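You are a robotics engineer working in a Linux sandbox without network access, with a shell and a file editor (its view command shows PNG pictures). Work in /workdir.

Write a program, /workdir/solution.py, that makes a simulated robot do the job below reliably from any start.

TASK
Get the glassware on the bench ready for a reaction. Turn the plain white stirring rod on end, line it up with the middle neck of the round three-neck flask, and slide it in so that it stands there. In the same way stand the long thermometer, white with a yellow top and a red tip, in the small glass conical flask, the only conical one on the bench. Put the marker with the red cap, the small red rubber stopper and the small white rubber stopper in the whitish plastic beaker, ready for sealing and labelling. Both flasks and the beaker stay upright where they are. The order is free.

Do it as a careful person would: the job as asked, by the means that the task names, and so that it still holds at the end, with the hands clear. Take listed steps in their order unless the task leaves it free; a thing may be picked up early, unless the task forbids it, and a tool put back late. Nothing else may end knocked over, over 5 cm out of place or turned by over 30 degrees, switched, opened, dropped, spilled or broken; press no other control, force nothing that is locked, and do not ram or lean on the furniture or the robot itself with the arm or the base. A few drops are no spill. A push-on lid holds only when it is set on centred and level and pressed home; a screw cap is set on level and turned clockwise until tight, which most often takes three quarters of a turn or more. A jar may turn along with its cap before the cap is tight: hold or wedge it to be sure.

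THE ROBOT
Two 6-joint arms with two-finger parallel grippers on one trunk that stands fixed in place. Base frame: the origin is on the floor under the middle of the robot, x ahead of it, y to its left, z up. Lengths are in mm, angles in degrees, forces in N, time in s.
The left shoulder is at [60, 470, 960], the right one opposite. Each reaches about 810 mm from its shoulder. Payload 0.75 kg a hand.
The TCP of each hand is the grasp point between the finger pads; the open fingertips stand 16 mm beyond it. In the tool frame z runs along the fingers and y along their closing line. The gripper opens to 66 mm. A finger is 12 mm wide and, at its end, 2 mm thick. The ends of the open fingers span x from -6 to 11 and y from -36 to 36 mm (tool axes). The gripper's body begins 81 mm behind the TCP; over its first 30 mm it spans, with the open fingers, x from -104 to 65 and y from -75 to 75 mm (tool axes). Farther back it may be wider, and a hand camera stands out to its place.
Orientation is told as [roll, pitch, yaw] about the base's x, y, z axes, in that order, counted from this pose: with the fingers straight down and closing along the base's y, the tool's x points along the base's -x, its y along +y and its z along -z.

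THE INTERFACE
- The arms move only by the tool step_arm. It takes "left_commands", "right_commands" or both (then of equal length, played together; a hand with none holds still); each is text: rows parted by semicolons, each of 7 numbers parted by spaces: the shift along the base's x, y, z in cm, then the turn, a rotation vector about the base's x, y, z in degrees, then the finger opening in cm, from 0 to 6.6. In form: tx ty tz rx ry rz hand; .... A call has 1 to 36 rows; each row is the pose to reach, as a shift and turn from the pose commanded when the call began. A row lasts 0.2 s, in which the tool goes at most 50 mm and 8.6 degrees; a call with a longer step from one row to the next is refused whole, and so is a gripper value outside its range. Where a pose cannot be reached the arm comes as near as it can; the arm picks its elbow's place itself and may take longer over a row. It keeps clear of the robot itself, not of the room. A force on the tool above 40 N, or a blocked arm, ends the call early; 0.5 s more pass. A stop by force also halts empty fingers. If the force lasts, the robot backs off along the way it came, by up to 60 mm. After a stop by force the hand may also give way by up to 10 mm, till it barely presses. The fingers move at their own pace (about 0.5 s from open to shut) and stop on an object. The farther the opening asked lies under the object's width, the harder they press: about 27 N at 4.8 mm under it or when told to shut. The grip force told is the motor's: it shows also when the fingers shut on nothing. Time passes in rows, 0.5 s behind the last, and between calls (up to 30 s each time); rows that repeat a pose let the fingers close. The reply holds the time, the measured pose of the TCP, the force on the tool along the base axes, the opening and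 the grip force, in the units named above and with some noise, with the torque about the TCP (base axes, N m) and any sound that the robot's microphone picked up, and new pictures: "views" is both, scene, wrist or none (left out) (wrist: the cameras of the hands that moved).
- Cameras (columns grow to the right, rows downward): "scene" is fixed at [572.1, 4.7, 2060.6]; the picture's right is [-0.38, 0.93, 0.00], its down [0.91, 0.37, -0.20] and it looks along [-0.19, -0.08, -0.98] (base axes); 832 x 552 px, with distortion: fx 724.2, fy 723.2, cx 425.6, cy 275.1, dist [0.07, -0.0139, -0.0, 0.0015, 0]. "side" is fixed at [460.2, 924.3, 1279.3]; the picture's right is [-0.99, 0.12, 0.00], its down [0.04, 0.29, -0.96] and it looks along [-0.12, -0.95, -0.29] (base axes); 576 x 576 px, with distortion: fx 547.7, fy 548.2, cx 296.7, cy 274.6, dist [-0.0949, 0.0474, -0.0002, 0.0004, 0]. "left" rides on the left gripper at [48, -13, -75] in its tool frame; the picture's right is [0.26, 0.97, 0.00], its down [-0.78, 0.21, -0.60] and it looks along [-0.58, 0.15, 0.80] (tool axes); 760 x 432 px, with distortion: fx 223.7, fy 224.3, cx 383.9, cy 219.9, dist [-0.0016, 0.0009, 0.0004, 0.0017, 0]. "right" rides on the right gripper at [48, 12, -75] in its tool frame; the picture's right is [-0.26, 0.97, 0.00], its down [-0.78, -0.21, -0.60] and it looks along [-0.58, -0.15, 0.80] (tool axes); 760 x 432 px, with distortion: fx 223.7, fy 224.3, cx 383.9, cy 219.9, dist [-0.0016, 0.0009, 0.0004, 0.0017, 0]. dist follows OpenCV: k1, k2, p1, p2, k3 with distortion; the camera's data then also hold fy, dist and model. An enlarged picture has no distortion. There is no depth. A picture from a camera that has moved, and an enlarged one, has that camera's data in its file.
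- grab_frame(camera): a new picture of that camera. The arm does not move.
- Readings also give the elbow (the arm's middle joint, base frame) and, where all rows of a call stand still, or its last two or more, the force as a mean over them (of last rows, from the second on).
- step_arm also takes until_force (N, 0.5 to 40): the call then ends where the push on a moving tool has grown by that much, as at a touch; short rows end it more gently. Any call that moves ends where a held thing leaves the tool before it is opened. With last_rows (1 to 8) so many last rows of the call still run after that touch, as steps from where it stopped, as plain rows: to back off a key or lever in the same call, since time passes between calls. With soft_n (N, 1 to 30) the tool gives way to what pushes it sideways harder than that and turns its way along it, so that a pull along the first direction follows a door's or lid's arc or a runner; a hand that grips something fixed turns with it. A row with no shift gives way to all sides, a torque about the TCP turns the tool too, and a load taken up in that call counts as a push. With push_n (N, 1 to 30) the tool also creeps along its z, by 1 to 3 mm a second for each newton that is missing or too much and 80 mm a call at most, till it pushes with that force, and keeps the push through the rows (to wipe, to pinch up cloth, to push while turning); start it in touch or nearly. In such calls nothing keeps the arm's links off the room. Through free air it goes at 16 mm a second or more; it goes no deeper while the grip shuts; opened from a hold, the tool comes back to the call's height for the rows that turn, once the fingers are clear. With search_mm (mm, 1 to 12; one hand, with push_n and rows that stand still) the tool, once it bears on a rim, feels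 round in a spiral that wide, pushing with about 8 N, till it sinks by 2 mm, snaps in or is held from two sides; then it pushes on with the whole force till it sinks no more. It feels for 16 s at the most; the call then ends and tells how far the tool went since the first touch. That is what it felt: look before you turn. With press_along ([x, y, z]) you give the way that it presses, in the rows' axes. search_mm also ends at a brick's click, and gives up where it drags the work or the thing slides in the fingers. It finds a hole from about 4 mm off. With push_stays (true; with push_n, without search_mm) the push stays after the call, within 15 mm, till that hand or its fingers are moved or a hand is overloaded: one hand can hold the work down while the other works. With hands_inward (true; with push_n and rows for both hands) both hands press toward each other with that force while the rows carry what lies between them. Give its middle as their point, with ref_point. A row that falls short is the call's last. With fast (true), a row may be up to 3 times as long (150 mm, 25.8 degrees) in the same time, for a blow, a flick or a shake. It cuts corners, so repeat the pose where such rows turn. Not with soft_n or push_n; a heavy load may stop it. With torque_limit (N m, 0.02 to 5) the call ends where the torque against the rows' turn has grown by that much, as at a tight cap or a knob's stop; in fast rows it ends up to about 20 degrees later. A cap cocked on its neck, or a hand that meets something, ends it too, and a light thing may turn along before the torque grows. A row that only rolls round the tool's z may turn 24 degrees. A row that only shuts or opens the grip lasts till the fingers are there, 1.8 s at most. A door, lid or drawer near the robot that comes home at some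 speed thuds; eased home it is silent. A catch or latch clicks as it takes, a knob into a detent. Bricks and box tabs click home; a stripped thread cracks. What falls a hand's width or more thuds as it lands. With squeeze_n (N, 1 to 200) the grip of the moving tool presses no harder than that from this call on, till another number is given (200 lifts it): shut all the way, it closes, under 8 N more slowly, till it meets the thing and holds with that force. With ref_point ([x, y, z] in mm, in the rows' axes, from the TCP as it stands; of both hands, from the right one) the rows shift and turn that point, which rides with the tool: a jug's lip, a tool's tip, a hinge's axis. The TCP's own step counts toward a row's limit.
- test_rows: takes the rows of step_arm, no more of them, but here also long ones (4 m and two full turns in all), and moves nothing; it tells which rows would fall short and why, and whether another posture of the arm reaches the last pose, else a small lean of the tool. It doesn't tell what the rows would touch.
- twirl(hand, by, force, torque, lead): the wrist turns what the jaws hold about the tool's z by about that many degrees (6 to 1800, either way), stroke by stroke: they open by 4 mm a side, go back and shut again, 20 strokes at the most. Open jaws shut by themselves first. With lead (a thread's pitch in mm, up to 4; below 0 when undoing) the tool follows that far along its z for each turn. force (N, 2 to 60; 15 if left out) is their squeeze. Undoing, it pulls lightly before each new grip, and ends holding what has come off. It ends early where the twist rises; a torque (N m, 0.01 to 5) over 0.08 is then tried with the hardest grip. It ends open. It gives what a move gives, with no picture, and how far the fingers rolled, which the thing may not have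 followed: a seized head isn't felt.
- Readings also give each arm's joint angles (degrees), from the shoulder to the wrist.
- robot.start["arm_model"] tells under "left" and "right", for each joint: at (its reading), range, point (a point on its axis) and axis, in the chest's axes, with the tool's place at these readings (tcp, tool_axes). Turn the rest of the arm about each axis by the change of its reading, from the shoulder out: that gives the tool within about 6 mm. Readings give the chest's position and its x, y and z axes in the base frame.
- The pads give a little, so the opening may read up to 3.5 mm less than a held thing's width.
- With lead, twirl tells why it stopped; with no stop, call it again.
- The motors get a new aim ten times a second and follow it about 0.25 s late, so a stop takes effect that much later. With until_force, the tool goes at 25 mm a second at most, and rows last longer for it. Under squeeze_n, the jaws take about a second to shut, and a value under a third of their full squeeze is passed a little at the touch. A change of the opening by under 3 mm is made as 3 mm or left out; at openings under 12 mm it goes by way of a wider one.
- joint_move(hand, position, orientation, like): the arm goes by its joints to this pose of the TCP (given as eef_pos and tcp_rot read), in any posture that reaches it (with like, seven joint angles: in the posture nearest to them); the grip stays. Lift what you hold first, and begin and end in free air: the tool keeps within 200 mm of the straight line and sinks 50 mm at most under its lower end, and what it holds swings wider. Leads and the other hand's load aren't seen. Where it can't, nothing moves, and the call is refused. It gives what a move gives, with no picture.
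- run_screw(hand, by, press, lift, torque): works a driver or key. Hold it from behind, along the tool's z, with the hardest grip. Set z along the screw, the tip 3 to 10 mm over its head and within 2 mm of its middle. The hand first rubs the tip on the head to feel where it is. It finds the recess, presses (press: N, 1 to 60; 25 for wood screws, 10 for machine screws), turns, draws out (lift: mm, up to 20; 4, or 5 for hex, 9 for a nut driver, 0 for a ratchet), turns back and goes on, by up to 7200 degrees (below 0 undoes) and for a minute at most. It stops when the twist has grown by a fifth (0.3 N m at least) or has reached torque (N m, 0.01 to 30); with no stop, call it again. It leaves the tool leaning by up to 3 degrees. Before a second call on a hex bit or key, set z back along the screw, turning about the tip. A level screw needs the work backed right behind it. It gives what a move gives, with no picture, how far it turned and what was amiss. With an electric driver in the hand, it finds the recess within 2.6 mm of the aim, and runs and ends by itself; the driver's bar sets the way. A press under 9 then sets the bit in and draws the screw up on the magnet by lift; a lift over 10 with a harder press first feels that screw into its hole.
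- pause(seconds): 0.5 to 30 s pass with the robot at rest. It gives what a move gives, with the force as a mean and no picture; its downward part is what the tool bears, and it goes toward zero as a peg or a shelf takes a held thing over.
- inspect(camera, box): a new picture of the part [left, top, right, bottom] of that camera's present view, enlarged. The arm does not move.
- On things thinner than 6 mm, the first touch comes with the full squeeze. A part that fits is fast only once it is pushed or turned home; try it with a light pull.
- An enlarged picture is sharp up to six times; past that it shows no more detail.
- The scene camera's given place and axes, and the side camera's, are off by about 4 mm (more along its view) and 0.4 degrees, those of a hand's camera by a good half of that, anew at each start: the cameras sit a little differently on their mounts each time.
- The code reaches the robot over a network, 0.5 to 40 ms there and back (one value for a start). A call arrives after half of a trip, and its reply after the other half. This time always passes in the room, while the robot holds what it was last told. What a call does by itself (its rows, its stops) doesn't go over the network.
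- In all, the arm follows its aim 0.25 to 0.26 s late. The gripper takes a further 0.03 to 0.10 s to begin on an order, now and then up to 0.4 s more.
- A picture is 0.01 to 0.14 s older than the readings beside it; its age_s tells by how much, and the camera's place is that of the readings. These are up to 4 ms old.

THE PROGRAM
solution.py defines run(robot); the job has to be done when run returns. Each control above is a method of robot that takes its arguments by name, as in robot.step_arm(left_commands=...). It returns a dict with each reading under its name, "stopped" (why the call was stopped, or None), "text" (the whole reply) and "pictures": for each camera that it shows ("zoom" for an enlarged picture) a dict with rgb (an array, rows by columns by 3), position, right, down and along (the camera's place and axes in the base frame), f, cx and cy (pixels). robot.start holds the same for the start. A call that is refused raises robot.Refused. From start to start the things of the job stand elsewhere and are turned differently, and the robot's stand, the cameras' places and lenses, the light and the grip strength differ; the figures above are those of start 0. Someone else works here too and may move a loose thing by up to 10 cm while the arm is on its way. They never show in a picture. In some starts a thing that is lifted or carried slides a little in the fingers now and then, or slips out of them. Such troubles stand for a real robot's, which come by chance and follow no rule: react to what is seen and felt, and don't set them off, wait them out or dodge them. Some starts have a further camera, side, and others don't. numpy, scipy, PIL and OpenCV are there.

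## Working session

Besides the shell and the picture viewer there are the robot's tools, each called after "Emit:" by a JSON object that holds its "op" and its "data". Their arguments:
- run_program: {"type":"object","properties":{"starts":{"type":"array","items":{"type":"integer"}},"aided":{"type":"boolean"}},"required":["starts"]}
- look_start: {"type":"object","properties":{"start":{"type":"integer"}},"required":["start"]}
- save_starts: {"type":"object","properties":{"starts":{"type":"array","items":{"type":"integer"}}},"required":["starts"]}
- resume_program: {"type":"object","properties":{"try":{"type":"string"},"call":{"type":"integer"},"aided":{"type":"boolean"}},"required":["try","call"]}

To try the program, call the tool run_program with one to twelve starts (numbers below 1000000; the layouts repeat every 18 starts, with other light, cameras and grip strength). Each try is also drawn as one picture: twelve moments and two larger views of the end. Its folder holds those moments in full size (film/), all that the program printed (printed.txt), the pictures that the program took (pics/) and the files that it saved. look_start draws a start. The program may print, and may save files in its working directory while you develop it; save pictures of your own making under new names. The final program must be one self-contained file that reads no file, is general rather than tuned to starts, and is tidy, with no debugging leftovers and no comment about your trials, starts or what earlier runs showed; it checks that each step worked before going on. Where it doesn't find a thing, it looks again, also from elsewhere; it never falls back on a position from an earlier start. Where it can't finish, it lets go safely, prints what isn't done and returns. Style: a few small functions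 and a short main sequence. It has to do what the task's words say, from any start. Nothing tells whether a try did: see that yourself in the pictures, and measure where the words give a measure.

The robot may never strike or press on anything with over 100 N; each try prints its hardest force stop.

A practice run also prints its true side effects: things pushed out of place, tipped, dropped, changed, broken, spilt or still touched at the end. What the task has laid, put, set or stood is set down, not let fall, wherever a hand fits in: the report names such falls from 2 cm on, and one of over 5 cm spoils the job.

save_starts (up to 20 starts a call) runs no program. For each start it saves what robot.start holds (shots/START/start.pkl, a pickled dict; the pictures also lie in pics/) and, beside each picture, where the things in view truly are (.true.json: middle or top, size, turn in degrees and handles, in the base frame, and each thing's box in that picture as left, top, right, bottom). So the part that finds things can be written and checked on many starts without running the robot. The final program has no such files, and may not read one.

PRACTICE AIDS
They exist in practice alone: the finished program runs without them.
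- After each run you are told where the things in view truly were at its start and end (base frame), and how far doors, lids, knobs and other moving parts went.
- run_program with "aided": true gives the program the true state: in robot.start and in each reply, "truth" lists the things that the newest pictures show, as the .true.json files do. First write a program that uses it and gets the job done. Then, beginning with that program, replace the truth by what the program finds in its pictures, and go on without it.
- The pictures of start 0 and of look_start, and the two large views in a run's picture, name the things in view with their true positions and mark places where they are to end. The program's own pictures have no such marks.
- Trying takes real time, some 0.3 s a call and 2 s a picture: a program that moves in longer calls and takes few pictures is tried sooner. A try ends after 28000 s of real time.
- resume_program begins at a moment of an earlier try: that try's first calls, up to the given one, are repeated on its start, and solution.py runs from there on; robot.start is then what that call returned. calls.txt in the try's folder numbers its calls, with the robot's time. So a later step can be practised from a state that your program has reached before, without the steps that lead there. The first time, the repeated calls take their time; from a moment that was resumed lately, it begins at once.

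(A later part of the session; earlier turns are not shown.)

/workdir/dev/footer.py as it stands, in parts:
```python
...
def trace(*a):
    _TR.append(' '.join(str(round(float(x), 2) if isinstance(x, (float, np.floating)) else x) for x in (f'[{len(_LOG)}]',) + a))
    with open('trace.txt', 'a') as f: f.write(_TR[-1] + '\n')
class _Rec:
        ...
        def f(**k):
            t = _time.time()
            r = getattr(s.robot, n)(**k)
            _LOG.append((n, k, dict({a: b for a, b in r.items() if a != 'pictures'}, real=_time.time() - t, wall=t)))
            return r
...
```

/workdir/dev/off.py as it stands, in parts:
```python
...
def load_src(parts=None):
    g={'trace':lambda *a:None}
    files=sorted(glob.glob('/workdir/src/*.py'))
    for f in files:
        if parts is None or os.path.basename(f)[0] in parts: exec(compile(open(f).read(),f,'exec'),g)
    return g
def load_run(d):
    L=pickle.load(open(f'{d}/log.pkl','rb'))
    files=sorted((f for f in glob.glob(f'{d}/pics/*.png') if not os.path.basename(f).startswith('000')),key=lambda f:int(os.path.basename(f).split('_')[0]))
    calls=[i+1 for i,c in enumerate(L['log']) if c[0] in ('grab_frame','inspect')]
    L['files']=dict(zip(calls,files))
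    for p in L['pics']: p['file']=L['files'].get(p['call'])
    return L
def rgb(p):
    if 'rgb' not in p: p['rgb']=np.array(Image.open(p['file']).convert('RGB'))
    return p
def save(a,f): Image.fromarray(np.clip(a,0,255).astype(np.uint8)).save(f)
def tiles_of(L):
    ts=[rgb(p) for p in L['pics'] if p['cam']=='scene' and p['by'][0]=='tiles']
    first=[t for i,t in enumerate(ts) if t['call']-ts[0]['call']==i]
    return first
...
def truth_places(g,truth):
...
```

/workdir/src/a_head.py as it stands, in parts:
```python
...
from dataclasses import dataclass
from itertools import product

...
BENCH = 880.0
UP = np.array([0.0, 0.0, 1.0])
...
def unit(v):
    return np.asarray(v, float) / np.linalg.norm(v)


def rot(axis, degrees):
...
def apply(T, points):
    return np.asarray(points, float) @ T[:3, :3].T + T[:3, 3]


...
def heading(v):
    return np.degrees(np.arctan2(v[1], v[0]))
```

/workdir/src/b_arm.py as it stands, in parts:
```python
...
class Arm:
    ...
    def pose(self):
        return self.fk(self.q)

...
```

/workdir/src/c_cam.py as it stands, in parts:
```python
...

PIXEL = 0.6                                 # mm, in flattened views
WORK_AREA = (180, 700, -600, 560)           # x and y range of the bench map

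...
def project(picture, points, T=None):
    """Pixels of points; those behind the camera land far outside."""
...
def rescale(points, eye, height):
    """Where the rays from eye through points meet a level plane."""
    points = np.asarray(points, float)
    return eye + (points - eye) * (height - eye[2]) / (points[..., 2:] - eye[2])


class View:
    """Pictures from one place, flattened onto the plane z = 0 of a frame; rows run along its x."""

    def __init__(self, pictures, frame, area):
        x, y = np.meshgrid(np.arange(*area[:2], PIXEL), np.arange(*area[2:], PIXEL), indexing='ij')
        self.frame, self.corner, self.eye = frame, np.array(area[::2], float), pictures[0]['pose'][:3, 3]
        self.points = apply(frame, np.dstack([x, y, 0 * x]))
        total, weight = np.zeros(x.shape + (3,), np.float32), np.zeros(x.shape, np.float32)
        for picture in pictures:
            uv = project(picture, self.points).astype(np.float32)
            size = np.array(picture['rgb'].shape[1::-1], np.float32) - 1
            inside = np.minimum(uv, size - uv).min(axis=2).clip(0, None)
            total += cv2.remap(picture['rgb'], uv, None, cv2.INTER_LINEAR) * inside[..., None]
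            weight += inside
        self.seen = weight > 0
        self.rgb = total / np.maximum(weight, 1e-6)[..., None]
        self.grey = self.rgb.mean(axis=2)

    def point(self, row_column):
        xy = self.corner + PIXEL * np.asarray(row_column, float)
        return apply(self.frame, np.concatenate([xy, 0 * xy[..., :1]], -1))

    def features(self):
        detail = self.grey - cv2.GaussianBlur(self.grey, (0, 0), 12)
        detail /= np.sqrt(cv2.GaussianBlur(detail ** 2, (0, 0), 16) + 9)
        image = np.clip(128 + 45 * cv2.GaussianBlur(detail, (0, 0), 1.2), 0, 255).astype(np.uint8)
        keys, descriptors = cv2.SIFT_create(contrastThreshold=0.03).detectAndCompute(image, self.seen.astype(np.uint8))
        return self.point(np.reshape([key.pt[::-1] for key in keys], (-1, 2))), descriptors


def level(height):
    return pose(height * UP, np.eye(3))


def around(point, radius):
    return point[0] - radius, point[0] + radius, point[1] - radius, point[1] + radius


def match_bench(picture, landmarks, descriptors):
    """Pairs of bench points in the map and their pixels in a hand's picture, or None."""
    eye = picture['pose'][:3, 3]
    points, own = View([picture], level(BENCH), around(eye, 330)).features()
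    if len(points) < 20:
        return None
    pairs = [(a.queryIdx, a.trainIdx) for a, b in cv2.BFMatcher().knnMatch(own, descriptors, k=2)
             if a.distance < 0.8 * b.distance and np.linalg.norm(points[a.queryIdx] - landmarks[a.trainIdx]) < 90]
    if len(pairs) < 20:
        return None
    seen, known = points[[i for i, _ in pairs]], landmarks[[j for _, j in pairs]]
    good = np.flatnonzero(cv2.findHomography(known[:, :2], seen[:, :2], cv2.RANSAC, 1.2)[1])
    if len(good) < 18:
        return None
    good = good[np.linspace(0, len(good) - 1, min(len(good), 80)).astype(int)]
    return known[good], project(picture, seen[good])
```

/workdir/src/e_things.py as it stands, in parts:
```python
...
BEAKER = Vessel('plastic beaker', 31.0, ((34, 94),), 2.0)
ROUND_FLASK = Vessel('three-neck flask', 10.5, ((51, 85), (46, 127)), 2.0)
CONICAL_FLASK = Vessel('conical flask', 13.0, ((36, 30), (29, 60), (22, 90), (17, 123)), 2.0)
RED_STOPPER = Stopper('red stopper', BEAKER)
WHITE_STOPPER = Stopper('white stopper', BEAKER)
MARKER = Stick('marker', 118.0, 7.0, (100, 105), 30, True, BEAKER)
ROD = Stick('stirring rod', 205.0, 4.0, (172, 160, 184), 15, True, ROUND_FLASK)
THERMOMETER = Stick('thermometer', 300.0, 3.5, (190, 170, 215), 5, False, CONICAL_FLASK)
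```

View /workdir/v/a.png

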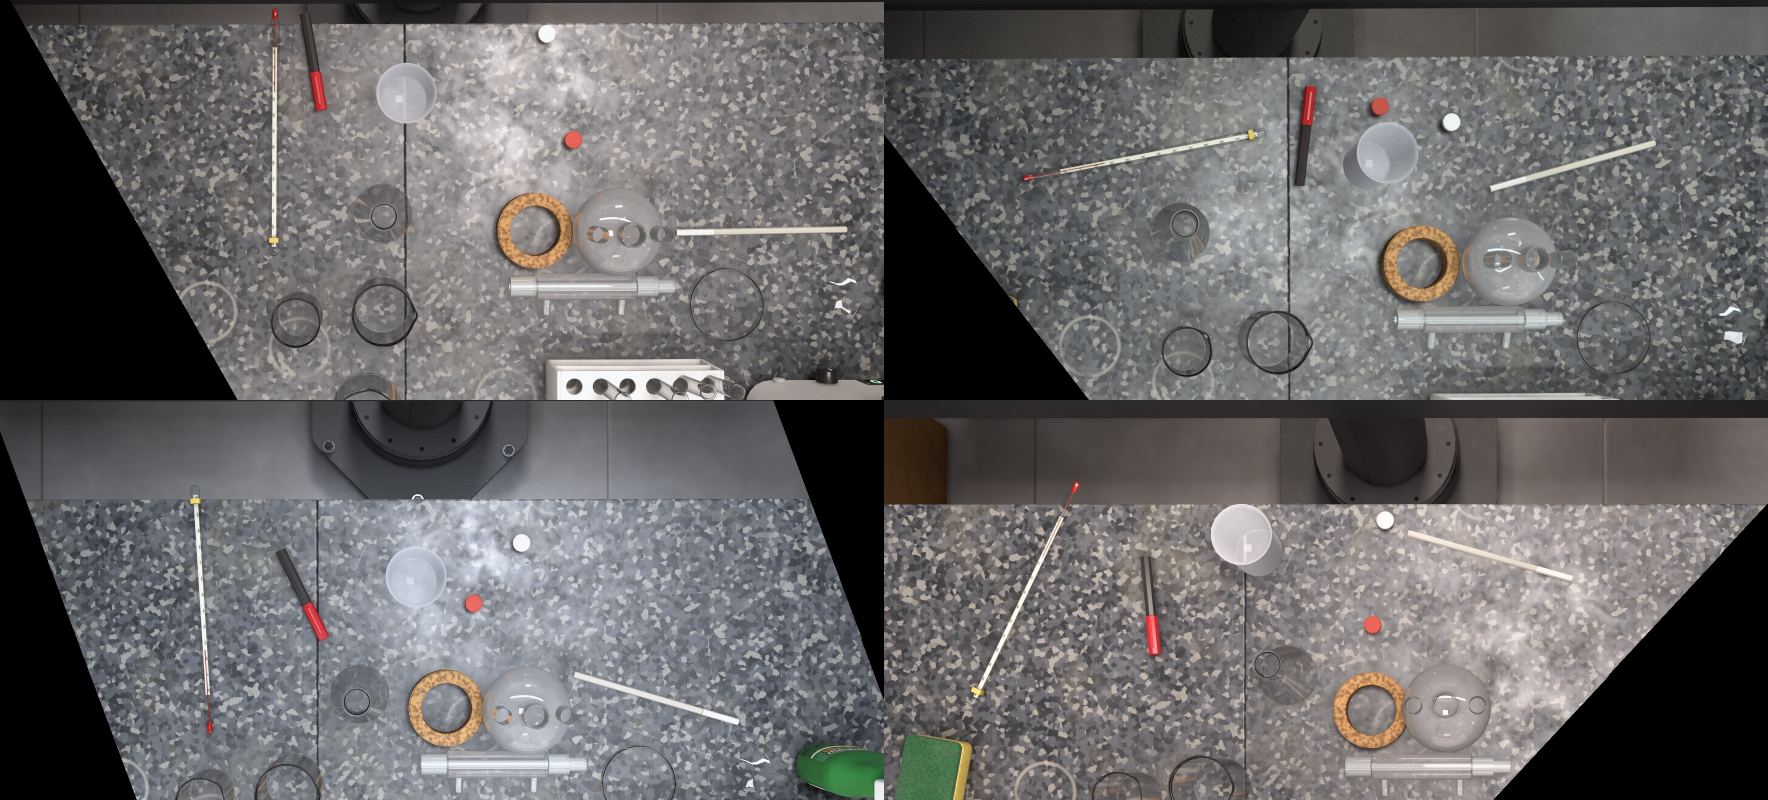

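```bash
cd /workdir && python3 -c "import cv2;print(cv2.__version__, hasattr(cv2,'createLineSegmentDetector'))" && python3 - <<'EOF'
s=open('src/c_cam.py').read()
a=s.index('class View:'); b=s.index('def level(')
s=s[:a]+'''class View:
    """Pictures from one place, flattened onto the plane z = 0 of a frame; rows run along its x."""

    def __init__(self, pictures, frame, area, pixel=0.6):
        self.frame, self.pixel, self.corner = frame, pixel, np.array(area[::2], float)
        self.eye = pictures[0]['pose'][:3, 3]
        rows, columns = np.ceil((area[1::2] - self.corner) / pixel / 6).astype(int)
        knots = self.point(np.moveaxis(np.mgrid[:rows, :columns], 0, -1) * 6 + 2.5)
        total, weight = np.zeros((6 * rows, 6 * columns, 3), np.float32), np.float32(1e-6)
        for picture in pictures:
            uv = project(picture, knots).astype(np.float32)
            inside = np.minimum(uv, np.float32(picture['rgb'].shape[1::-1]) - 1 - uv).min(axis=2)
            uv, inside = (cv2.resize(a, None, fx=6, fy=6) for a in (uv, inside))
            inside = inside.clip(0, None)
            total += cv2.remap(picture['rgb'], uv, None, cv2.INTER_LINEAR) * inside[..., None]
            weight = weight + inside
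        self.rgb = total / weight[..., None]
        self.seen = cv2.erode(np.uint8(weight > 1), np.ones((7, 7), np.uint8))

    def point(self, row_column):
        xy = self.corner + self.pixel * np.asarray(row_column, float)
        return apply(self.frame, np.concatenate([xy, 0 * xy[..., :1]], -1))

    def index(self, points):
        return (apply(np.linalg.inv(self.frame), points)[..., :2] - self.corner) / self.pixel

    def blur(self, image, mm):
        return cv2.GaussianBlur(image, (0, 0), mm / self.pixel)

    def features(self):
        """Points of the bench's speckle and their descriptors."""
        detail = self.rgb.mean(axis=2)
        detail -= self.blur(detail, 7)
        detail /= np.sqrt(self.blur(detail ** 2, 10) + 9)
        image = np.clip(128 + 45 * self.blur(detail, 0.7), 0, 255).astype(np.uint8)
        places, descriptors = [], [np.zeros((0, 128), np.float32)]
        for first in range(0, image.shape[1], 300):
            part = np.s_[:, first:first + 330]
            keys, found = cv2.SIFT_create(contrastThreshold=0.03).detectAndCompute(image[part], self.seen[part])
            places += [(key.pt[1] - 0.25, key.pt[0] - 0.25 + first) for key in keys]
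            descriptors += [found] * bool(keys)
        return self.point(np.reshape(places, (-1, 2))), np.vstack(descriptors)

    @cached_property
    def cues(self):
        """Maps of edge direction (as a doubled angle), texture, brightness and colour."""
        smooth = self.blur(self.rgb, 0.45)
        across, along = (cv2.Sobel(smooth, -1, *order, scale=1 / 8 / self.pixel) for order in ((0, 1), (1, 0)))
        grey = smooth.mean(axis=2)
        power = (across ** 2 + along ** 2).mean(axis=2)
        norm = self.seen / (power + (1.5 + 0.015 * grey) ** 2)
        red, green, blue = np.moveaxis(smooth, 2, 0)
        return {'cos': (across ** 2 - along ** 2).mean(axis=2) * norm, 'sin': 2 * (across * along).mean(axis=2) * norm,
                'plain': self.seen * (1 - 2 * power * norm), 'light': self.seen * np.log(grey + 10),
                'red': self.seen * np.clip(((red - np.maximum(green, blue)) / (red + 15) - 0.2) * 5, 0, 1),
                'yellow': self.seen * np.clip(((np.minimum(red, green) - blue) / (red + 15) - 0.2) * 5, 0, 1)}


'''+s[b:]
s=s.replace("PIXEL = 0.6                                 # mm, in flattened views\n","")
s=s.replace("View([picture], level(BENCH), around(eye, 330)).features()","View([picture], level(BENCH), around(eye, 330), 0.9).features()")
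open('src/c_cam.py','w').write(s)
s=open('src/a_head.py').read()
s=s.replace("from itertools","from functools import cached_property\nfrom itertools")
open('src/a_head.py','w').write(s)
EOF
cat >> dev/off.py <<'EOF'
def datasets():
    for d in sorted(glob.glob('/workdir/runs/005*')+glob.glob('/workdir/runs/006*')):
        L=load_run(d); yield os.path.basename(d)[4:],tiles_of(L),L['start']['truth']
EOF
cat > t12.py <<'EOF'
from dev.off import *
import time
g=load_src('abcdeg');globals().update(g)
def ringk(r,px,sig=0.6):
    n=int((r+2)/px)+1; x,y=np.mgrid[-n:n+1,-n:n+1]*px; w=np.exp(-(np.hypot(x,y)-r)**2/2/sig**2); w/=w.sum(); a=2*np.arctan2(y,x)
    return np.float32(w*np.cos(a)),np.float32(w*np.sin(a))
prof={}
for name,tiles,truth in datasets():
    pl=truth_places(g,truth)
    for k,r in ((RED_STOPPER,10.5),(WHITE_STOPPER,10.5),(BEAKER,33.5),(CONICAL_FLASK,13.5),(ROUND_FLASK,13)):
        V=View(tiles,level(pl[k][2]),around(pl[k],62)); c=V.cues
        kc,ks=ringk(r,0.6,1.0); m=cv2.filter2D(c['cos'],-1,kc)+cv2.filter2D(c['sin'],-1,ks)
        w=m[73:133,73:133]; i,j=np.array(np.unravel_index(w.argmax(),w.shape))+73
        x,y=np.mgrid[:m.shape[0],:m.shape[1]]; x=(x-i)*.6; y=(y-j)*.6; a=2*np.arctan2(y,x); e=c['cos']*np.cos(a)+c['sin']*np.sin(a); rr=np.hypot(x,y)
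        rs=np.arange(r-6,r+6,0.5)
        prof.setdefault(k.name,[]).append([[f[np.abs(rr-q)<0.3].mean() for q in rs] for f in (e,V.rgb.mean(2))])
        prof[k.name+'r']=rs
for k in prof:
    if k+'r' in prof:
        p=np.array(prof[k]); print(k); print(prof[k+'r']); print(p[:,0].mean(0)); print(p[:,0].min(0)); print(p[:,1].mean(0).round())
EOF
time python3 t12.py
```

```text
4.12.0 True
red stopper
[ 4.5  5.   5.5  6.   6.5  7.   7.5  8.   8.5  9.   9.5 10.  10.5 11.  11.5 12.  12.5 13.  13.5 14.  14.5 15.  15.5 16. ]
[0.   0.   0.   0.   0.   0.01 0.05 0.23 0.62 0.88 0.96 0.96 0.95 0.9  0.78 0.56 0.34 0.25 0.22 0.21 0.2  0.16 0.13 0.1 ]
[-0.01 -0.02 -0.02 -0.01 -0.02 -0.02  0.    0.12  0.52  0.79  0.94  0.95  0.91  0.84  0.73  0.44  0.24  0.13  0.1   0.09  0.09  0.01 -0.12 -0.14]
[136. 136. 136. 136. 136. 136. 136. 136. 135. 133. 121. 106. 105. 113. 117. 119. 121. 124. 126. 129. 131. 133. 135. 136.]
white stopper
[ 4.5  5.   5.5  6.   6.5  7.   7.5  8.   8.5  9.   9.5 10.  10.5 11.  11.5 12.  12.5 13.  13.5 14.  14.5 15.  15.5 16. ]
[0.   0.   0.   0.   0.   0.   0.01 0.04 0.22 0.64 0.94 0.98 0.97 0.88 0.58 0.25 0.25 0.26 0.27 0.24 0.22 0.19 0.15 0.12]
[-0.   -0.   -0.   -0.   -0.   -0.   -0.   -0.    0.03  0.52  0.86  0.95  0.91  0.67  0.11  0.07  0.03  0.07  0.14  0.12  0.07  0.02 -0.03 -0.05]
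[246. 246. 246. 246. 246. 246. 246. 246. 246. 245. 240. 215. 176. 134. 126. 127. 129. 132. 135. 137. 140. 142. 144. 145.]
plastic beaker
[27.5 28.  28.5 29.  29.5 30.  30.5 31.  31.5 32.  32.5 33.  33.5 34.  34.5 35.  35.5 36.  36.5 37.  37.5 38.  38.5 39. ]
[ 0.03  0.06  0.11  0.23  0.38  0.49  0.54  0.56  0.58  0.54  0.53  0.69  0.85  0.9   0.79  0.48  0.17  0.06  0.04  0.02  0.01  0.01  0.   -0.  ]
[-0.02 -0.02  0.01  0.14  0.28  0.38  0.44  0.42  0.45  0.46  0.4   0.56  0.75  0.78  0.57  0.18 -0.1  -0.1  -0.06 -0.05 -0.09 -0.12 -0.11 -0.14]
[179. 179. 179. 179. 180. 181. 182. 185. 188. 191. 194. 198. 191. 164. 141. 136. 138. 138. 138. 138. 138. 139. 139. 139.]
conical flask
[ 7.5  8.   8.5  9.   9.5 10.  10.5 11.  11.5 12.  12.5 13.  13.5 14.  14.5 15.  15.5 16.  16.5 17.  17.5 18.  18.5 19. ]
[-0.03 -0.03  0.02  0.05  0.05  0.04  0.06  0.12  0.19  0.48  0.82  0.84  0.78  0.89  0.91  0.7   0.6   0.55  0.45  0.28  0.11  0.04 -0.02 -0.05]
[-0.24 -0.32 -0.09 -0.11 -0.1  -0.14 -0.11 -0.07  0.    0.15  0.46  0.65  0.69  0.73  0.79  0.6   0.44  0.28  0.16  0.06 -0.18 -0.26 -0.24 -0.21]
[111. 112. 111. 111. 111. 111. 110. 108. 106. 106. 103.  79.  54.  74. 109. 117. 112. 105. 102. 103. 104. 105. 105. 105.]
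three-neck flask
[ 7.   7.5  8.   8.5  9.   9.5 10.  10.5 11.  11.5 12.  12.5 13.  13.5 14.  14.5 15.  15.5 16.  16.5 17.  17.5 18.  18.5]
[0.06 0.08 0.09 0.13 0.16 0.2  0.25 0.33 0.51 0.62 0.66 0.69 0.72 0.71 0.61 0.48 0.36 0.26 0.21 0.17 0.16 0.17 0.16 0.15]
[-0.14 -0.13 -0.08  0.02  0.    0.05  0.11  0.17  0.37  0.43  0.56  0.6   0.61  0.61  0.44  0.31  0.13 -0.01 -0.04 -0.05 -0.04 -0.01 -0.04 -0.08]
[138. 137. 136. 135. 135. 132. 130. 128. 129. 131. 134. 135. 135. 135. 138. 142. 146. 149. 151. 152. 153. 154. 155. 156.]
real	0m4.228s
user	0m3.831s
sys	0m0.171s
```

```bash
cd /workdir && cat > t13.py <<'EOF'
from dev.off import *
g=load_src('abcdeg');globals().update(g)
ims={ROD:[],THERMOMETER:[],MARKER:[]}
for n,(name,tiles,truth) in enumerate(datasets()):
    if n%2: continue
    pl=truth_places(g,truth)
    for k in ims:
        a,b=pl[k]; d=unit(b-a); F=pose(a,np.array([d,np.cross(UP,d),UP]).T)
        V=View(tiles,F,(-20,k.length+20,-20,20),0.4); ims[k].append(V.rgb.transpose(1,0,2))
save(np.hstack([np.vstack(ims[k]) for k in ims]),'v/a.png')
EOF
python3 t13.py
```

```text
(no output)
```

View /workdir/v/a.png

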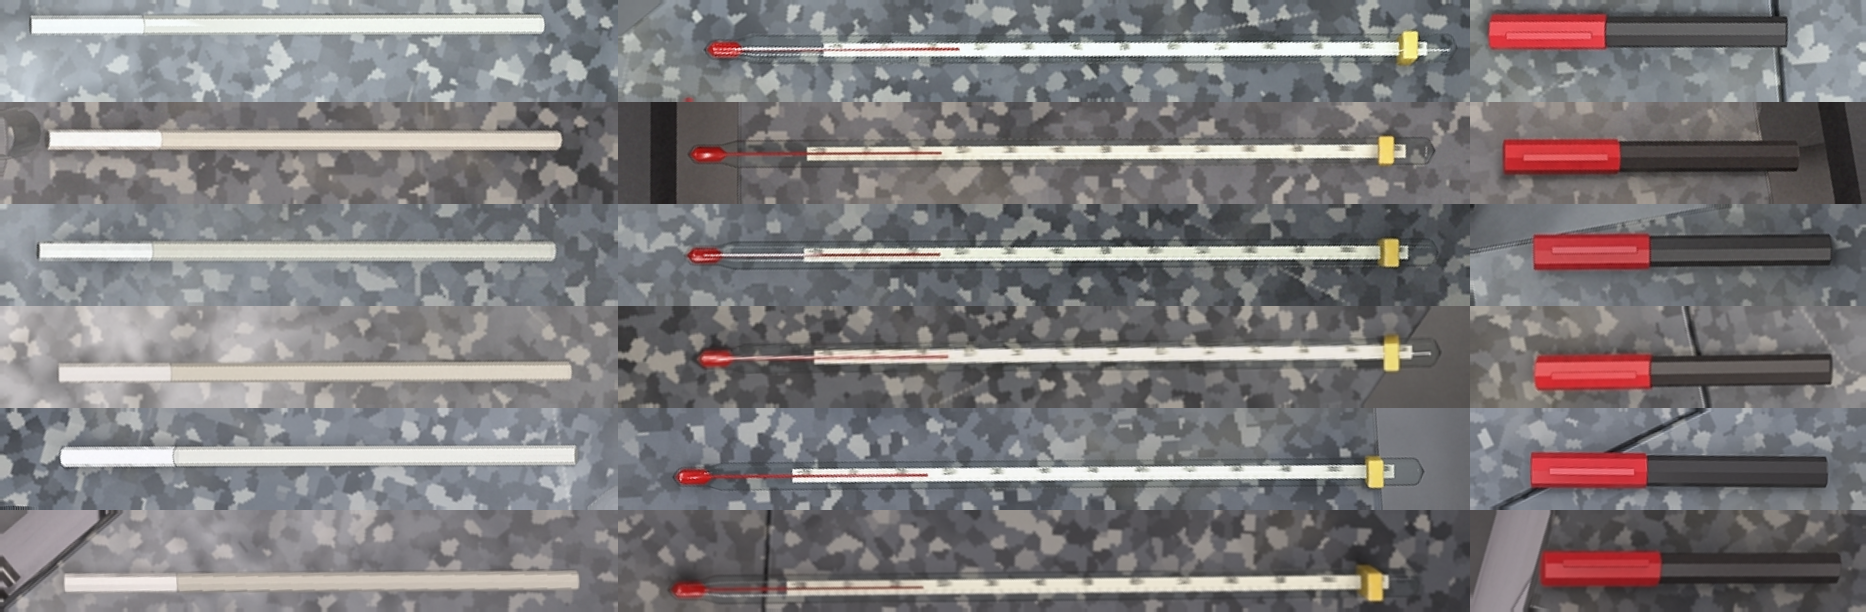

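```bash
cd /workdir && cat > src/e_things.py <<'EOF'
# ---------------------------------------------------------------- the things
# Each thing's looks are marks: patches in which a cue of the picture is strong (or, with a weight below 0, weak).
# A round thing's marks are (cue, weight, inner radius, outer radius, height over the bench).
# A stick's marks are (cue, weight, from, to, off its axis, from, to, along it from the tip).

@dataclass(frozen=True)
class Vessel:
    """Its place is the middle of its mouth."""
    name: str
    shape: tuple        # (radius, height) of cylinders that enclose it, the last up to the mouth
    marks: tuple

    @property
    def height(self):
        return self.shape[-1][1]

    def posts(self, mouth):
        return [(*mouth[:2], radius, BENCH + height) for radius, height in self.shape]


@dataclass(frozen=True)
class Stopper:
    """Its place is the middle of its top."""
    name: str
    marks: tuple
    vessel: Vessel
    radius: float = 10.5
    height: float = 15.0

    def posts(self, top):
        return [(*top[:2], self.radius, BENCH + self.height)]


@dataclass(frozen=True)
class Stick:
    """Its place is the two ends of its axis, tip first."""
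    name: str
    marks: tuple
    vessel: Vessel
    length: float
    radius: float
    holds: tuple        # distances from the tip at which it may be pinched, the best first
    tilt: float         # best slant of the fingers towards the tip
    reversible: bool    # either end may go in first

    def spheres(self, ends):
        points = np.linspace(*ends, int(self.length / 14))
        return np.c_[points, np.full(len(points), self.radius)]

    def posts(self, ends):
        return [(x, y, r + 2, z + r) for x, y, z, r in self.spheres(ends)]


def dark_rim(radius, height):
    return (('edge', 0.7, radius - 1.2, radius + 1.2, height), ('light', -0.6, radius - 0.4, radius + 0.4, height),
            ('light', 0.3, radius - 3, radius - 1.7, height), ('light', 0.3, radius + 1.5, radius + 2.8, height))


BEAKER = Vessel('plastic beaker', ((34, 94),), (('edge', 0.9, 33.3, 34.7, 94), ('plain', 0.3, 0, 30, 94)))
ROUND_FLASK = Vessel('three-neck flask', ((51, 85), (46, 127)),
                     (('edge', 1.0, 11.2, 13.8, 127), ('plain', 0.7, 20, 45, 51), ('plain', -0.3, 58, 70, 51)))
CONICAL_FLASK = Vessel('conical flask', ((36, 30), (29, 60), (22, 90), (17, 123)),
                       dark_rim(13.5, 123) + (('edge', 0.4, 34.3, 35.8, 2),))
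GLASS_BEAKERS = (Vessel('tall glass beaker', ((39, 95),), dark_rim(34.5, 95)),
                 Vessel('small glass beaker', ((32, 76),), dark_rim(27.5, 76)))
RED_STOPPER = Stopper('red stopper', (('edge', 0.3, 9.3, 11, 15), ('red', 0.8, 0, 8, 15), ('red', -2.5, 13, 19, 15)), BEAKER)
WHITE_STOPPER = Stopper('white stopper', (('edge', 0.7, 9.6, 10.9, 15), ('plain', 0.15, 0, 8, 15), ('red', -1, 0, 8, 15),
                                          ('light', 0.4, 0, 9, 15), ('light', -0.4, 11.5, 15, 15)), BEAKER)
MARKER = Stick('marker', (('edge', 0.3, 6.2, 7.4, 0, 46), ('edge', 0.3, 5.4, 6.6, 46, 118), ('red', 0.5, 0, 6, 0, 46),
                          ('red', -0.2, 0, 6, -12, 0), ('red', -0.2, 0, 6, 46, 58)),
               BEAKER, 118.0, 7.0, (100, 105), 30, True)
ROD = Stick('stirring rod', (('edge', 0.9, 3.1, 4.5, 0, 205), ('light', 0.4, 0, 3, 0, 205), ('light', -0.4, 5, 8, 0, 205),
                             ('edge', -0.05, 0, 3, -0.8, 0.8), ('edge', -0.05, 0, 3, 204.2, 205.8),
                             ('edge', -0.2, 2, 5, -25, -1), ('edge', -0.2, 2, 5, 206, 230)),
            ROUND_FLASK, 205.0, 4.0, (172, 160, 184), 15, True)
THERMOMETER = Stick('thermometer', (('edge', 0.5, 2, 3.4, 48, 275), ('light', 0.15, 0, 2.4, 48, 275),
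                                    ('light', -0.15, 4, 7, 48, 275), ('red', 0.3, 0, 2.4, 2, 15),
                                    ('yellow', 0.3, 0, 5, 277, 283)),
                    CONICAL_FLASK, 300.0, 5.5, (190, 170, 215), 5, False)
VESSELS = (BEAKER, ROUND_FLASK, CONICAL_FLASK)
JOB = (RED_STOPPER, WHITE_STOPPER, MARKER, ROD, THERMOMETER)
EOF
cat > src/f_find.py <<'EOF'
# ---------------------------------------------------------------- finding things in flattened views

def patch(distance, inner, outer, pixel):
    """A soft mask for distances from inner to outer."""
    return np.float32(np.clip(np.minimum(distance - inner + 9 * (inner == 0), outer - distance) / pixel + 0.5, 0, 1))


def correlate(image, kernel):
    return cv2.filter2D(image, -1, np.float32(kernel), borderType=cv2.BORDER_CONSTANT)


def find_round(view, thing, allowed=None):
    """Score and place of the best match for a round thing in a level view."""
    cues, score = view.cues, 0
    nadir = view.index(view.eye)
    for cue, weight, inner, outer, height in thing.marks:
        scale = (view.eye[2] - view.frame[2, 3]) / (view.eye[2] - BENCH - height)
        reach = int(outer * scale / view.pixel) + 2
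        x, y = np.mgrid[-reach:reach + 1, -reach:reach + 1] * view.pixel / scale
        ring, angle = patch(np.hypot(x, y), inner, outer, view.pixel), 2 * np.arctan2(y, x)
        ring *= weight / ring.sum()
        if cue == 'edge':
            response = correlate(cues['cos'], ring * np.cos(angle)) + correlate(cues['sin'], ring * np.sin(angle))
        else:
            response = correlate(cues[cue], ring)
        parallax = np.c_[scale * np.eye(2), (1 - scale) * nadir[::-1]]
        score = score + cv2.warpAffine(response, parallax, response.shape[::-1], flags=cv2.INTER_LINEAR | cv2.WARP_INVERSE_MAP)
    row, column = np.unravel_index(score.argmax(), score.shape)
    return score[row, column], np.r_[view.point([row, column])[:2], BENCH + thing.height]


def stick_template(stick, pixel):
    """The stick's marks drawn for each cue; the stick runs down the rows, 30 mm from either end."""
    half = round(9 / pixel)
    along, off = np.mgrid[-30:stick.length + 30:pixel, -half:half + 1]
    template = {}
    for cue, weight, inner, outer, start, end in stick.marks:
        mask = patch(np.abs(off) * pixel, inner, outer, pixel) * patch(along + 99, start + 99, end + 99, pixel)
        template[cue] = template.get(cue, 0) + mask * np.float32(weight / mask.sum())
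    return template


def fit_stick(view, stick, ends, along, aside, turns):
    """Score and ends of the best match for a stick, up to along and aside mm from given ends and turned by turns."""
    template = stick_template(stick, view.pixel)
    size = np.array(template['edge'].shape)
    play = np.round(np.array([along, aside]) / view.pixel).astype(int)
    tip, butt = view.index(ends)
    best = (-np.inf, ends)
    for angle in heading(butt - tip) + np.asarray(turns):
        axes = rot('z', angle)[:2, :2]
        half_length = axes[:, 0] * stick.length / 2 / view.pixel
        corner = (tip + butt) / 2 - half_length - axes @ (play + [30 / view.pixel, size[1] // 2])
        matrix = np.c_[axes, corner][::-1, [1, 0, 2]]
        strip = {cue: cv2.warpAffine(view.cues[cue], matrix, (size + 2 * play)[::-1], flags=cv2.INTER_LINEAR | cv2.WARP_INVERSE_MAP)
                 for cue in template.keys() - {'edge'} | {'cos', 'sin'}}
        strip['edge'] = -float(np.cos(np.radians(2 * angle))) * strip['cos'] - float(np.sin(np.radians(2 * angle))) * strip['sin']
        score = sum(cv2.matchTemplate(strip[cue], template[cue], cv2.TM_CCORR) for cue in template)
        if score.max() > best[0]:
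            middle = (tip + butt) / 2 + axes @ (np.unravel_index(score.argmax(), score.shape) - play)
            best = score.max(), view.point([middle - half_length, middle + half_length])
    return best


def find_stick(view, stick):
    """Score and ends of the best match for a stick that lies along one of the view's straight edges."""
    grey = np.uint8(np.clip(view.rgb[..., 1], 0, 255))
    lines = cv2.createLineSegmentDetector().detect(grey)[0]
    edges = [view.point(line.reshape(2, 2)[:, ::-1]) for line in ([] if lines is None else lines)
             if np.linalg.norm(line[0, 2:] - line[0, :2]) * view.pixel > 30]
    fits = [fit_stick(view, stick, ends, stick.length / 2, stick.radius + 2, [0]) for edge in edges for ends in (edge, edge[::-1])]
    fits = sorted(fits, key=lambda fit: -fit[0])[:4]
    trace('edges', len(edges))
    return max((fit_stick(view, stick, ends, 12, 3, np.arange(-1.5, 1.6, 0.25)) for _, ends in fits),
               key=lambda fit: fit[0], default=(0, None))
EOF
cat > t14.py <<'EOF'
from dev.off import *
import time,resource
cv2.setNumThreads(1)
g=load_src('abcdefg');globals().update(g)
for name,tiles,truth in datasets():
    pl=truth_places(g,truth);t=time.time()
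    V=View(tiles,level(885),WORK_AREA); V.cues; t1=time.time()-t; out=[]
    for k in VESSELS+JOB+GLASS_BEAKERS:
        if isinstance(k,Stick): s,p=find_stick(V,k); e=min(np.linalg.norm(p-pl[k],axis=1).max(),np.linalg.norm(p[::-1]-pl[k],axis=1).max() if k.reversible else 999)
        else:
            s,p=find_round(V,k)
            ref=pl[k] if k in pl else pl[ROUND_FLASK]+([90,-270,-32] if k is GLASS_BEAKERS[0] else [100,-370,-51]); e=np.linalg.norm(p-ref)
        out.append(f'{s:.2f}/{e:3.0f}')
    print(name.ljust(9),' '.join(out),f'{t1:.1f} {time.time()-t:.1f}s',resource.getrusage(0).ru_maxrss//1024)
EOF
python3 t14.py
```

```text
start0    0.84/ 13 0.91/ 11 1.08/ 12 1.08/ 13 0.97/ 13 1.01/ 14 1.11/393 1.08/ 15 0.60/ 14 0.72/284 0.8 11.1s 270
start2    0.97/  8 0.83/  8 1.07/  8 1.08/  9 1.06/  9 1.01/  9 1.36/220 1.17/  8 0.90/  6 0.87/  6 0.6 11.9s 276
start109  0.82/  6 0.89/  5 1.14/  5 1.08/  6 0.99/636 1.02/  7 1.31/238 1.10/  7 0.80/  5 0.85/  7 0.6 10.9s 277
start111  1.01/  9 0.90/  8 0.92/  8 1.08/  9 1.21/555 1.00/  9 1.18/  9 1.08/ 11 0.91/  9 0.90/ 11 0.5 10.4s 277
start112  0.87/  5 0.92/  5 1.16/  5 1.08/  4 0.95/  5 1.03/  6 1.30/348 1.10/  8 0.57/  7 0.75/287 0.4 8.3s 288
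start113  0.92/  3 0.82/  4 1.11/  2 1.08/  4 1.17/  4 1.03/  5 1.21/  6 1.10/  3 0.80/  4 0.93/  3 0.5 10.5s 288
start114  0.89/  7 0.99/  8 0.97/  9 1.09/  9 0.90/858 1.00/  9 1.31/365 1.09/ 10 0.77/  9 0.83/306 0.5 10.5s 288
start115  0.97/  4 0.89/  4 1.13/  5 1.07/  4 1.20/  4 1.01/  3 1.12/  4 1.03/  6 0.59/  7 0.62/276 0.4 10.8s 288
start116  0.86/  5 0.92/  6 1.12/  5 1.08/  6 1.31/544 1.03/  8 1.32/500 1.12/  8 0.59/  7 0.83/291 0.9 10.5s 288
start118  1.04/  5 0.97/  5 1.05/  4 1.08/  5 1.05/  5 0.99/  6 1.11/289 1.10/  6 0.67/  6 0.82/297 0.7 11.8s 288
start119  1.06/  9 0.93/  9 0.75/  8 1.08/  9 1.13/  9 0.98/ 10 1.01/359 1.14/ 11 0.93/ 10 0.85/ 10 0.9 16.3s 288
start120  1.03/  9 0.93/  7 0.88/  8 1.09/  9 1.01/ 10 1.00/ 10 1.09/  9 1.19/ 11 0.56/260 0.68/311 0.6 12.2s 288
```

```bash
cd /workdir && python3 - <<'EOF'
s=open('src/c_cam.py').read()
a=s.index("        red, green, blue = np.moveaxis"); b=s.index("def level(")
s=s[:a]+'''        red, green, blue = np.moveaxis(smooth, 2, 0)
        seen = np.float32(self.seen)
        surroundings = self.blur(grey * seen, 6) / (self.blur(seen, 6) + 1e-4)
        return {'cos': (across ** 2 - along ** 2).mean(axis=2) * norm, 'sin': 2 * (across * along).mean(axis=2) * norm,
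                'plain': seen * (1 - 2 * power * norm), 'light': seen * np.tanh(5 * (grey - surroundings) / (surroundings + 20)),
                'red': seen * np.clip(((red - np.maximum(green, blue)) / (red + 15) - 0.2) * 5, 0, 1),
                'yellow': seen * np.clip(((np.minimum(red, green) - blue) / (red + 15) - 0.2) * 5, 0, 1)}


'''+s[b:]
open('src/c_cam.py','w').write(s)
s=open('src/e_things.py').read()
s=s.replace("""(('edge', 0.7, radius - 1.2, radius + 1.2, height), ('light', -0.6, radius - 0.4, radius + 0.4, height),
            ('light', 0.3, radius - 3, radius - 1.7, height), ('light', 0.3, radius + 1.5, radius + 2.8, height))""",
"""(('edge', 0.6, radius - 1.2, radius + 1.2, height), ('light', -0.3, radius - 0.4, radius + 0.4, height),
            ('light', 0.3, radius + 1.5, radius + 2.8, height), ('yellow', -1, radius, radius + 5, height))""")
s=s.replace("('light', 0.4, 0, 9, 15), ('light', -0.4, 11.5, 15, 15)","('light', 0.2, 6, 9.5, 15), ('light', -0.2, 11.2, 14, 15)")
s=s.replace("('edge', 0.9, 3.1, 4.5, 0, 205), ('light', 0.4, 0, 3, 0, 205), ('light', -0.4, 5, 8, 0, 205)","('edge', 0.8, 3.1, 4.5, 0, 205), ('light', 0.2, 0, 3.2, 0, 205), ('light', -0.1, 5, 8, 0, 205)")
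open('src/e_things.py','w').write(s)
EOF
cat > t14.py <<'EOF'
from dev.off import *
import time,resource,copy
cv2.setNumThreads(1)
g=load_src('abcdefg');globals().update(g)
PX=float(sys.argv[1]) if len(sys.argv)>1 else 0.6
def erase(V,k,p):
    W=copy.copy(V); m=np.ones(V.seen.shape,np.uint8)
    if isinstance(k,Stick): a,b=V.index(p)[:,::-1].astype(int); cv2.line(m,a,b,0,int(22/V.pixel))
    else:
        for z in (880,(880+p[2])/2,p[2]):
            c=V.index(rescale(np.r_[p[:2],z],V.eye,885))[::-1].astype(int); cv2.circle(m,c,int((getattr(k,'radius',0) or k.shape[0][0]+3)*1.2/V.pixel),0,-1)
    W.cues={n:c*m for n,c in V.cues.items()}; return W
print([k.name[:12] for k in VESSELS+JOB+GLASS_BEAKERS])
for name,tiles,truth in datasets():
    pl=truth_places(g,truth);t=time.time()
    V=View(tiles,level(885),WORK_AREA,PX); V.cues; out=[];tt=time.time()-t
    for k in VESSELS+JOB+GLASS_BEAKERS:
        f=find_stick if isinstance(k,Stick) else find_round
        t=time.time(); s,p=f(V,k); tt+=time.time()-t
        if isinstance(k,Stick): e=min(np.linalg.norm(p-pl[k],axis=1).max(),np.linalg.norm(p[::-1]-pl[k],axis=1).max() if k.reversible else 999)
        else:
            ref=pl[k] if k in pl else pl[ROUND_FLASK]+([90,-270,-32] if k is GLASS_BEAKERS[0] else [100,-370,-51]); e=np.linalg.norm(p-ref)
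        s2,p2=f(erase(V,k,p),k)
        out.append(f'{s*100:3.0f}>{s2*100:3.0f}'+('!' if e>18 else ' '))
        if e>18 and k in pl: print('   ',k.name,p)
    print(name.ljust(9),' '.join(out),f'{tt:.1f}s',resource.getrusage(0).ru_maxrss//1024)
EOF
python3 t14.py 0.6 > v/o1.txt & python3 t14.py 0.8 > v/o2.txt; wait; cat v/o1.txt v/o2.txt
```

```text
['plastic beak', 'three-neck f', 'conical flas', 'red stopper', 'white stoppe', 'marker', 'stirring rod', 'thermometer', 'tall glass b', 'small glass ']
start0     84> 53   91> 59  100> 68  108> 49   99> 56  101> 52   92> 78  121> 62   55> 33   55> 47! 12.5s 291
start2     97> 71   83> 49   94> 70  108> 46  110> 60  101> 49  100> 82  128> 60   81> 37   79> 57  13.7s 302
start109   82> 72   89> 72  106> 60  108> 47   98> 60  102> 56  110> 83  123> 64   75> 35   77> 62  11.9s 302
start111  101> 71   90> 51   82> 45  108> 47  117> 49  100> 56  103> 89  121> 60   79> 36   82> 81! 11.8s 302
start112   87> 49   92> 73  112> 59  108> 46  102> 56  103> 51   98> 78  123> 61   49> 36   68> 49! 12.4s 302
start113   92> 73   82> 74  111> 49  108> 50  116> 48  103> 50  109> 76  123> 65   75> 35   83> 58  12.2s 303
start114   89> 69   99> 53   98> 60  109> 46   96> 51  100> 49   89> 76  122> 57   81> 32   77> 74  10.7s 304
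start115   97> 58   89> 59  100> 49  107> 45  118> 46  101> 51   99> 79  116> 58   52> 36   77> 48! 12.3s 304
start116   86> 54   92> 79  108> 67  108> 49  109> 55  103> 51  110> 71  125> 62   53> 40   80> 52! 8.7s 308
start118  104> 65   97> 61  104> 62  108> 45  111> 60   99> 49   96> 75  124> 56   71> 37   72> 58! 11.5s 313
start119  106> 80   93> 57   75> 51  108> 49  116> 61   98> 58   92> 89  127> 89   84> 38   77> 75! 14.0s 313
start120  103> 63   93> 55   91> 56  109> 47  110> 58  100> 53  101> 84  132> 64   48> 36   59> 46! 12.4s 313
['plastic beak', 'three-neck f', 'conical flas', 'red stopper', 'white stoppe', 'marker', 'stirring rod', 'thermometer', 'tall glass b', 'small glass ']
start0     81> 52   88> 59   95> 65  108> 50   98> 55  100> 52   90> 77  120> 62   53> 33   53> 45! 8.7s 216
start2     96> 68   82> 50   89> 66  108> 47  111> 58  100> 49   98> 82  127> 60   77> 37   74> 57  7.7s 224
start109   82> 73   88> 71  100> 58  108> 46   99> 60  102> 56  108> 81  122> 64   74> 35   74> 61  7.3s 224
start111   99> 70   89> 51   79> 45  108> 47  116> 49  100> 58  104> 87  121> 61   77> 37   80> 77! 9.3s 225
start112   88> 50   90> 75  105> 57  108> 46  102> 57  103> 50   99> 79  121> 61   51> 36   66> 50! 6.7s 225
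start113   93> 74   82> 77  105> 49  108> 49  115> 48  103> 49  108> 76  122> 65   73> 35   83> 58  6.9s 225
start114   85> 69   95> 53   97> 56  108> 46   98> 48   99> 49   88> 75  122> 57   80> 32   75> 71  7.0s 230
start115   94> 56   91> 59   98> 48  107> 45  118> 46  101> 51  100> 80  116> 59   52> 38   76> 50! 7.2s 230
start116   83> 52   93> 80  104> 65  108> 48  108> 51  103> 49  107> 72  124> 62   51> 40   79> 50! 7.3s 230
start118  103> 64   93> 62   98> 57  108> 44  110> 57   99> 50   93> 74  123> 56   70> 38   71> 56! 8.3s 234
    stirring rod [[657.12 206.   885.  ]
 [657.91   1.   885.  ]]
start119  104> 81   90> 52   72> 51  108> 48  115> 61   98> 58   90> 90! 127> 89   82> 40   77> 71! 9.2s 234
start120  101> 60   95> 57   85> 56  109> 47  108> 56   99> 53  100> 85  132> 64   46> 34   58> 46! 8.8s 236
```

```bash
cd /workdir && cat > t15.py <<'EOF'
from dev.off import *
import copy
cv2.setNumThreads(1)
g=load_src('abcdefg');globals().update(g)
exec(open('t14.py').read().split('PX=')[1].split('\n',1)[1].split('print([k.name')[0])
rows={k:[] for k in (BEAKER,ROUND_FLASK,CONICAL_FLASK,ROD)}
for name,tiles,truth in datasets():
    if name not in ('start109','start113','start116','start119','start111','start114'): continue
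    V=View(tiles,level(885),WORK_AREA,0.6)
    for k in rows:
        f=find_stick if isinstance(k,Stick) else find_round
        s,p=f(V,k); s2,p2=f(erase(V,k,p),k); ims=[]
        for q,sc in ((p,s),(p2,s2)):
            c=q.mean(0) if q.ndim==2 else q
            im=View(tiles,level(c[2]),around(c,64.8),0.6).rgb.clip(0,255).astype(np.uint8)[:216,:216].copy(); cv2.drawMarker(im,(108,108),(0,255,0),0,8,1); cv2.putText(im,f'{sc:.2f}',(2,12),0,0.45,(255,255,0)); ims.append(im)
        rows[k].append(np.hstack(ims))
save(np.hstack([np.vstack(r) for r in rows.values()]),'v/a.png')
EOF
python3 t15.py
```

```text
(no output)
```

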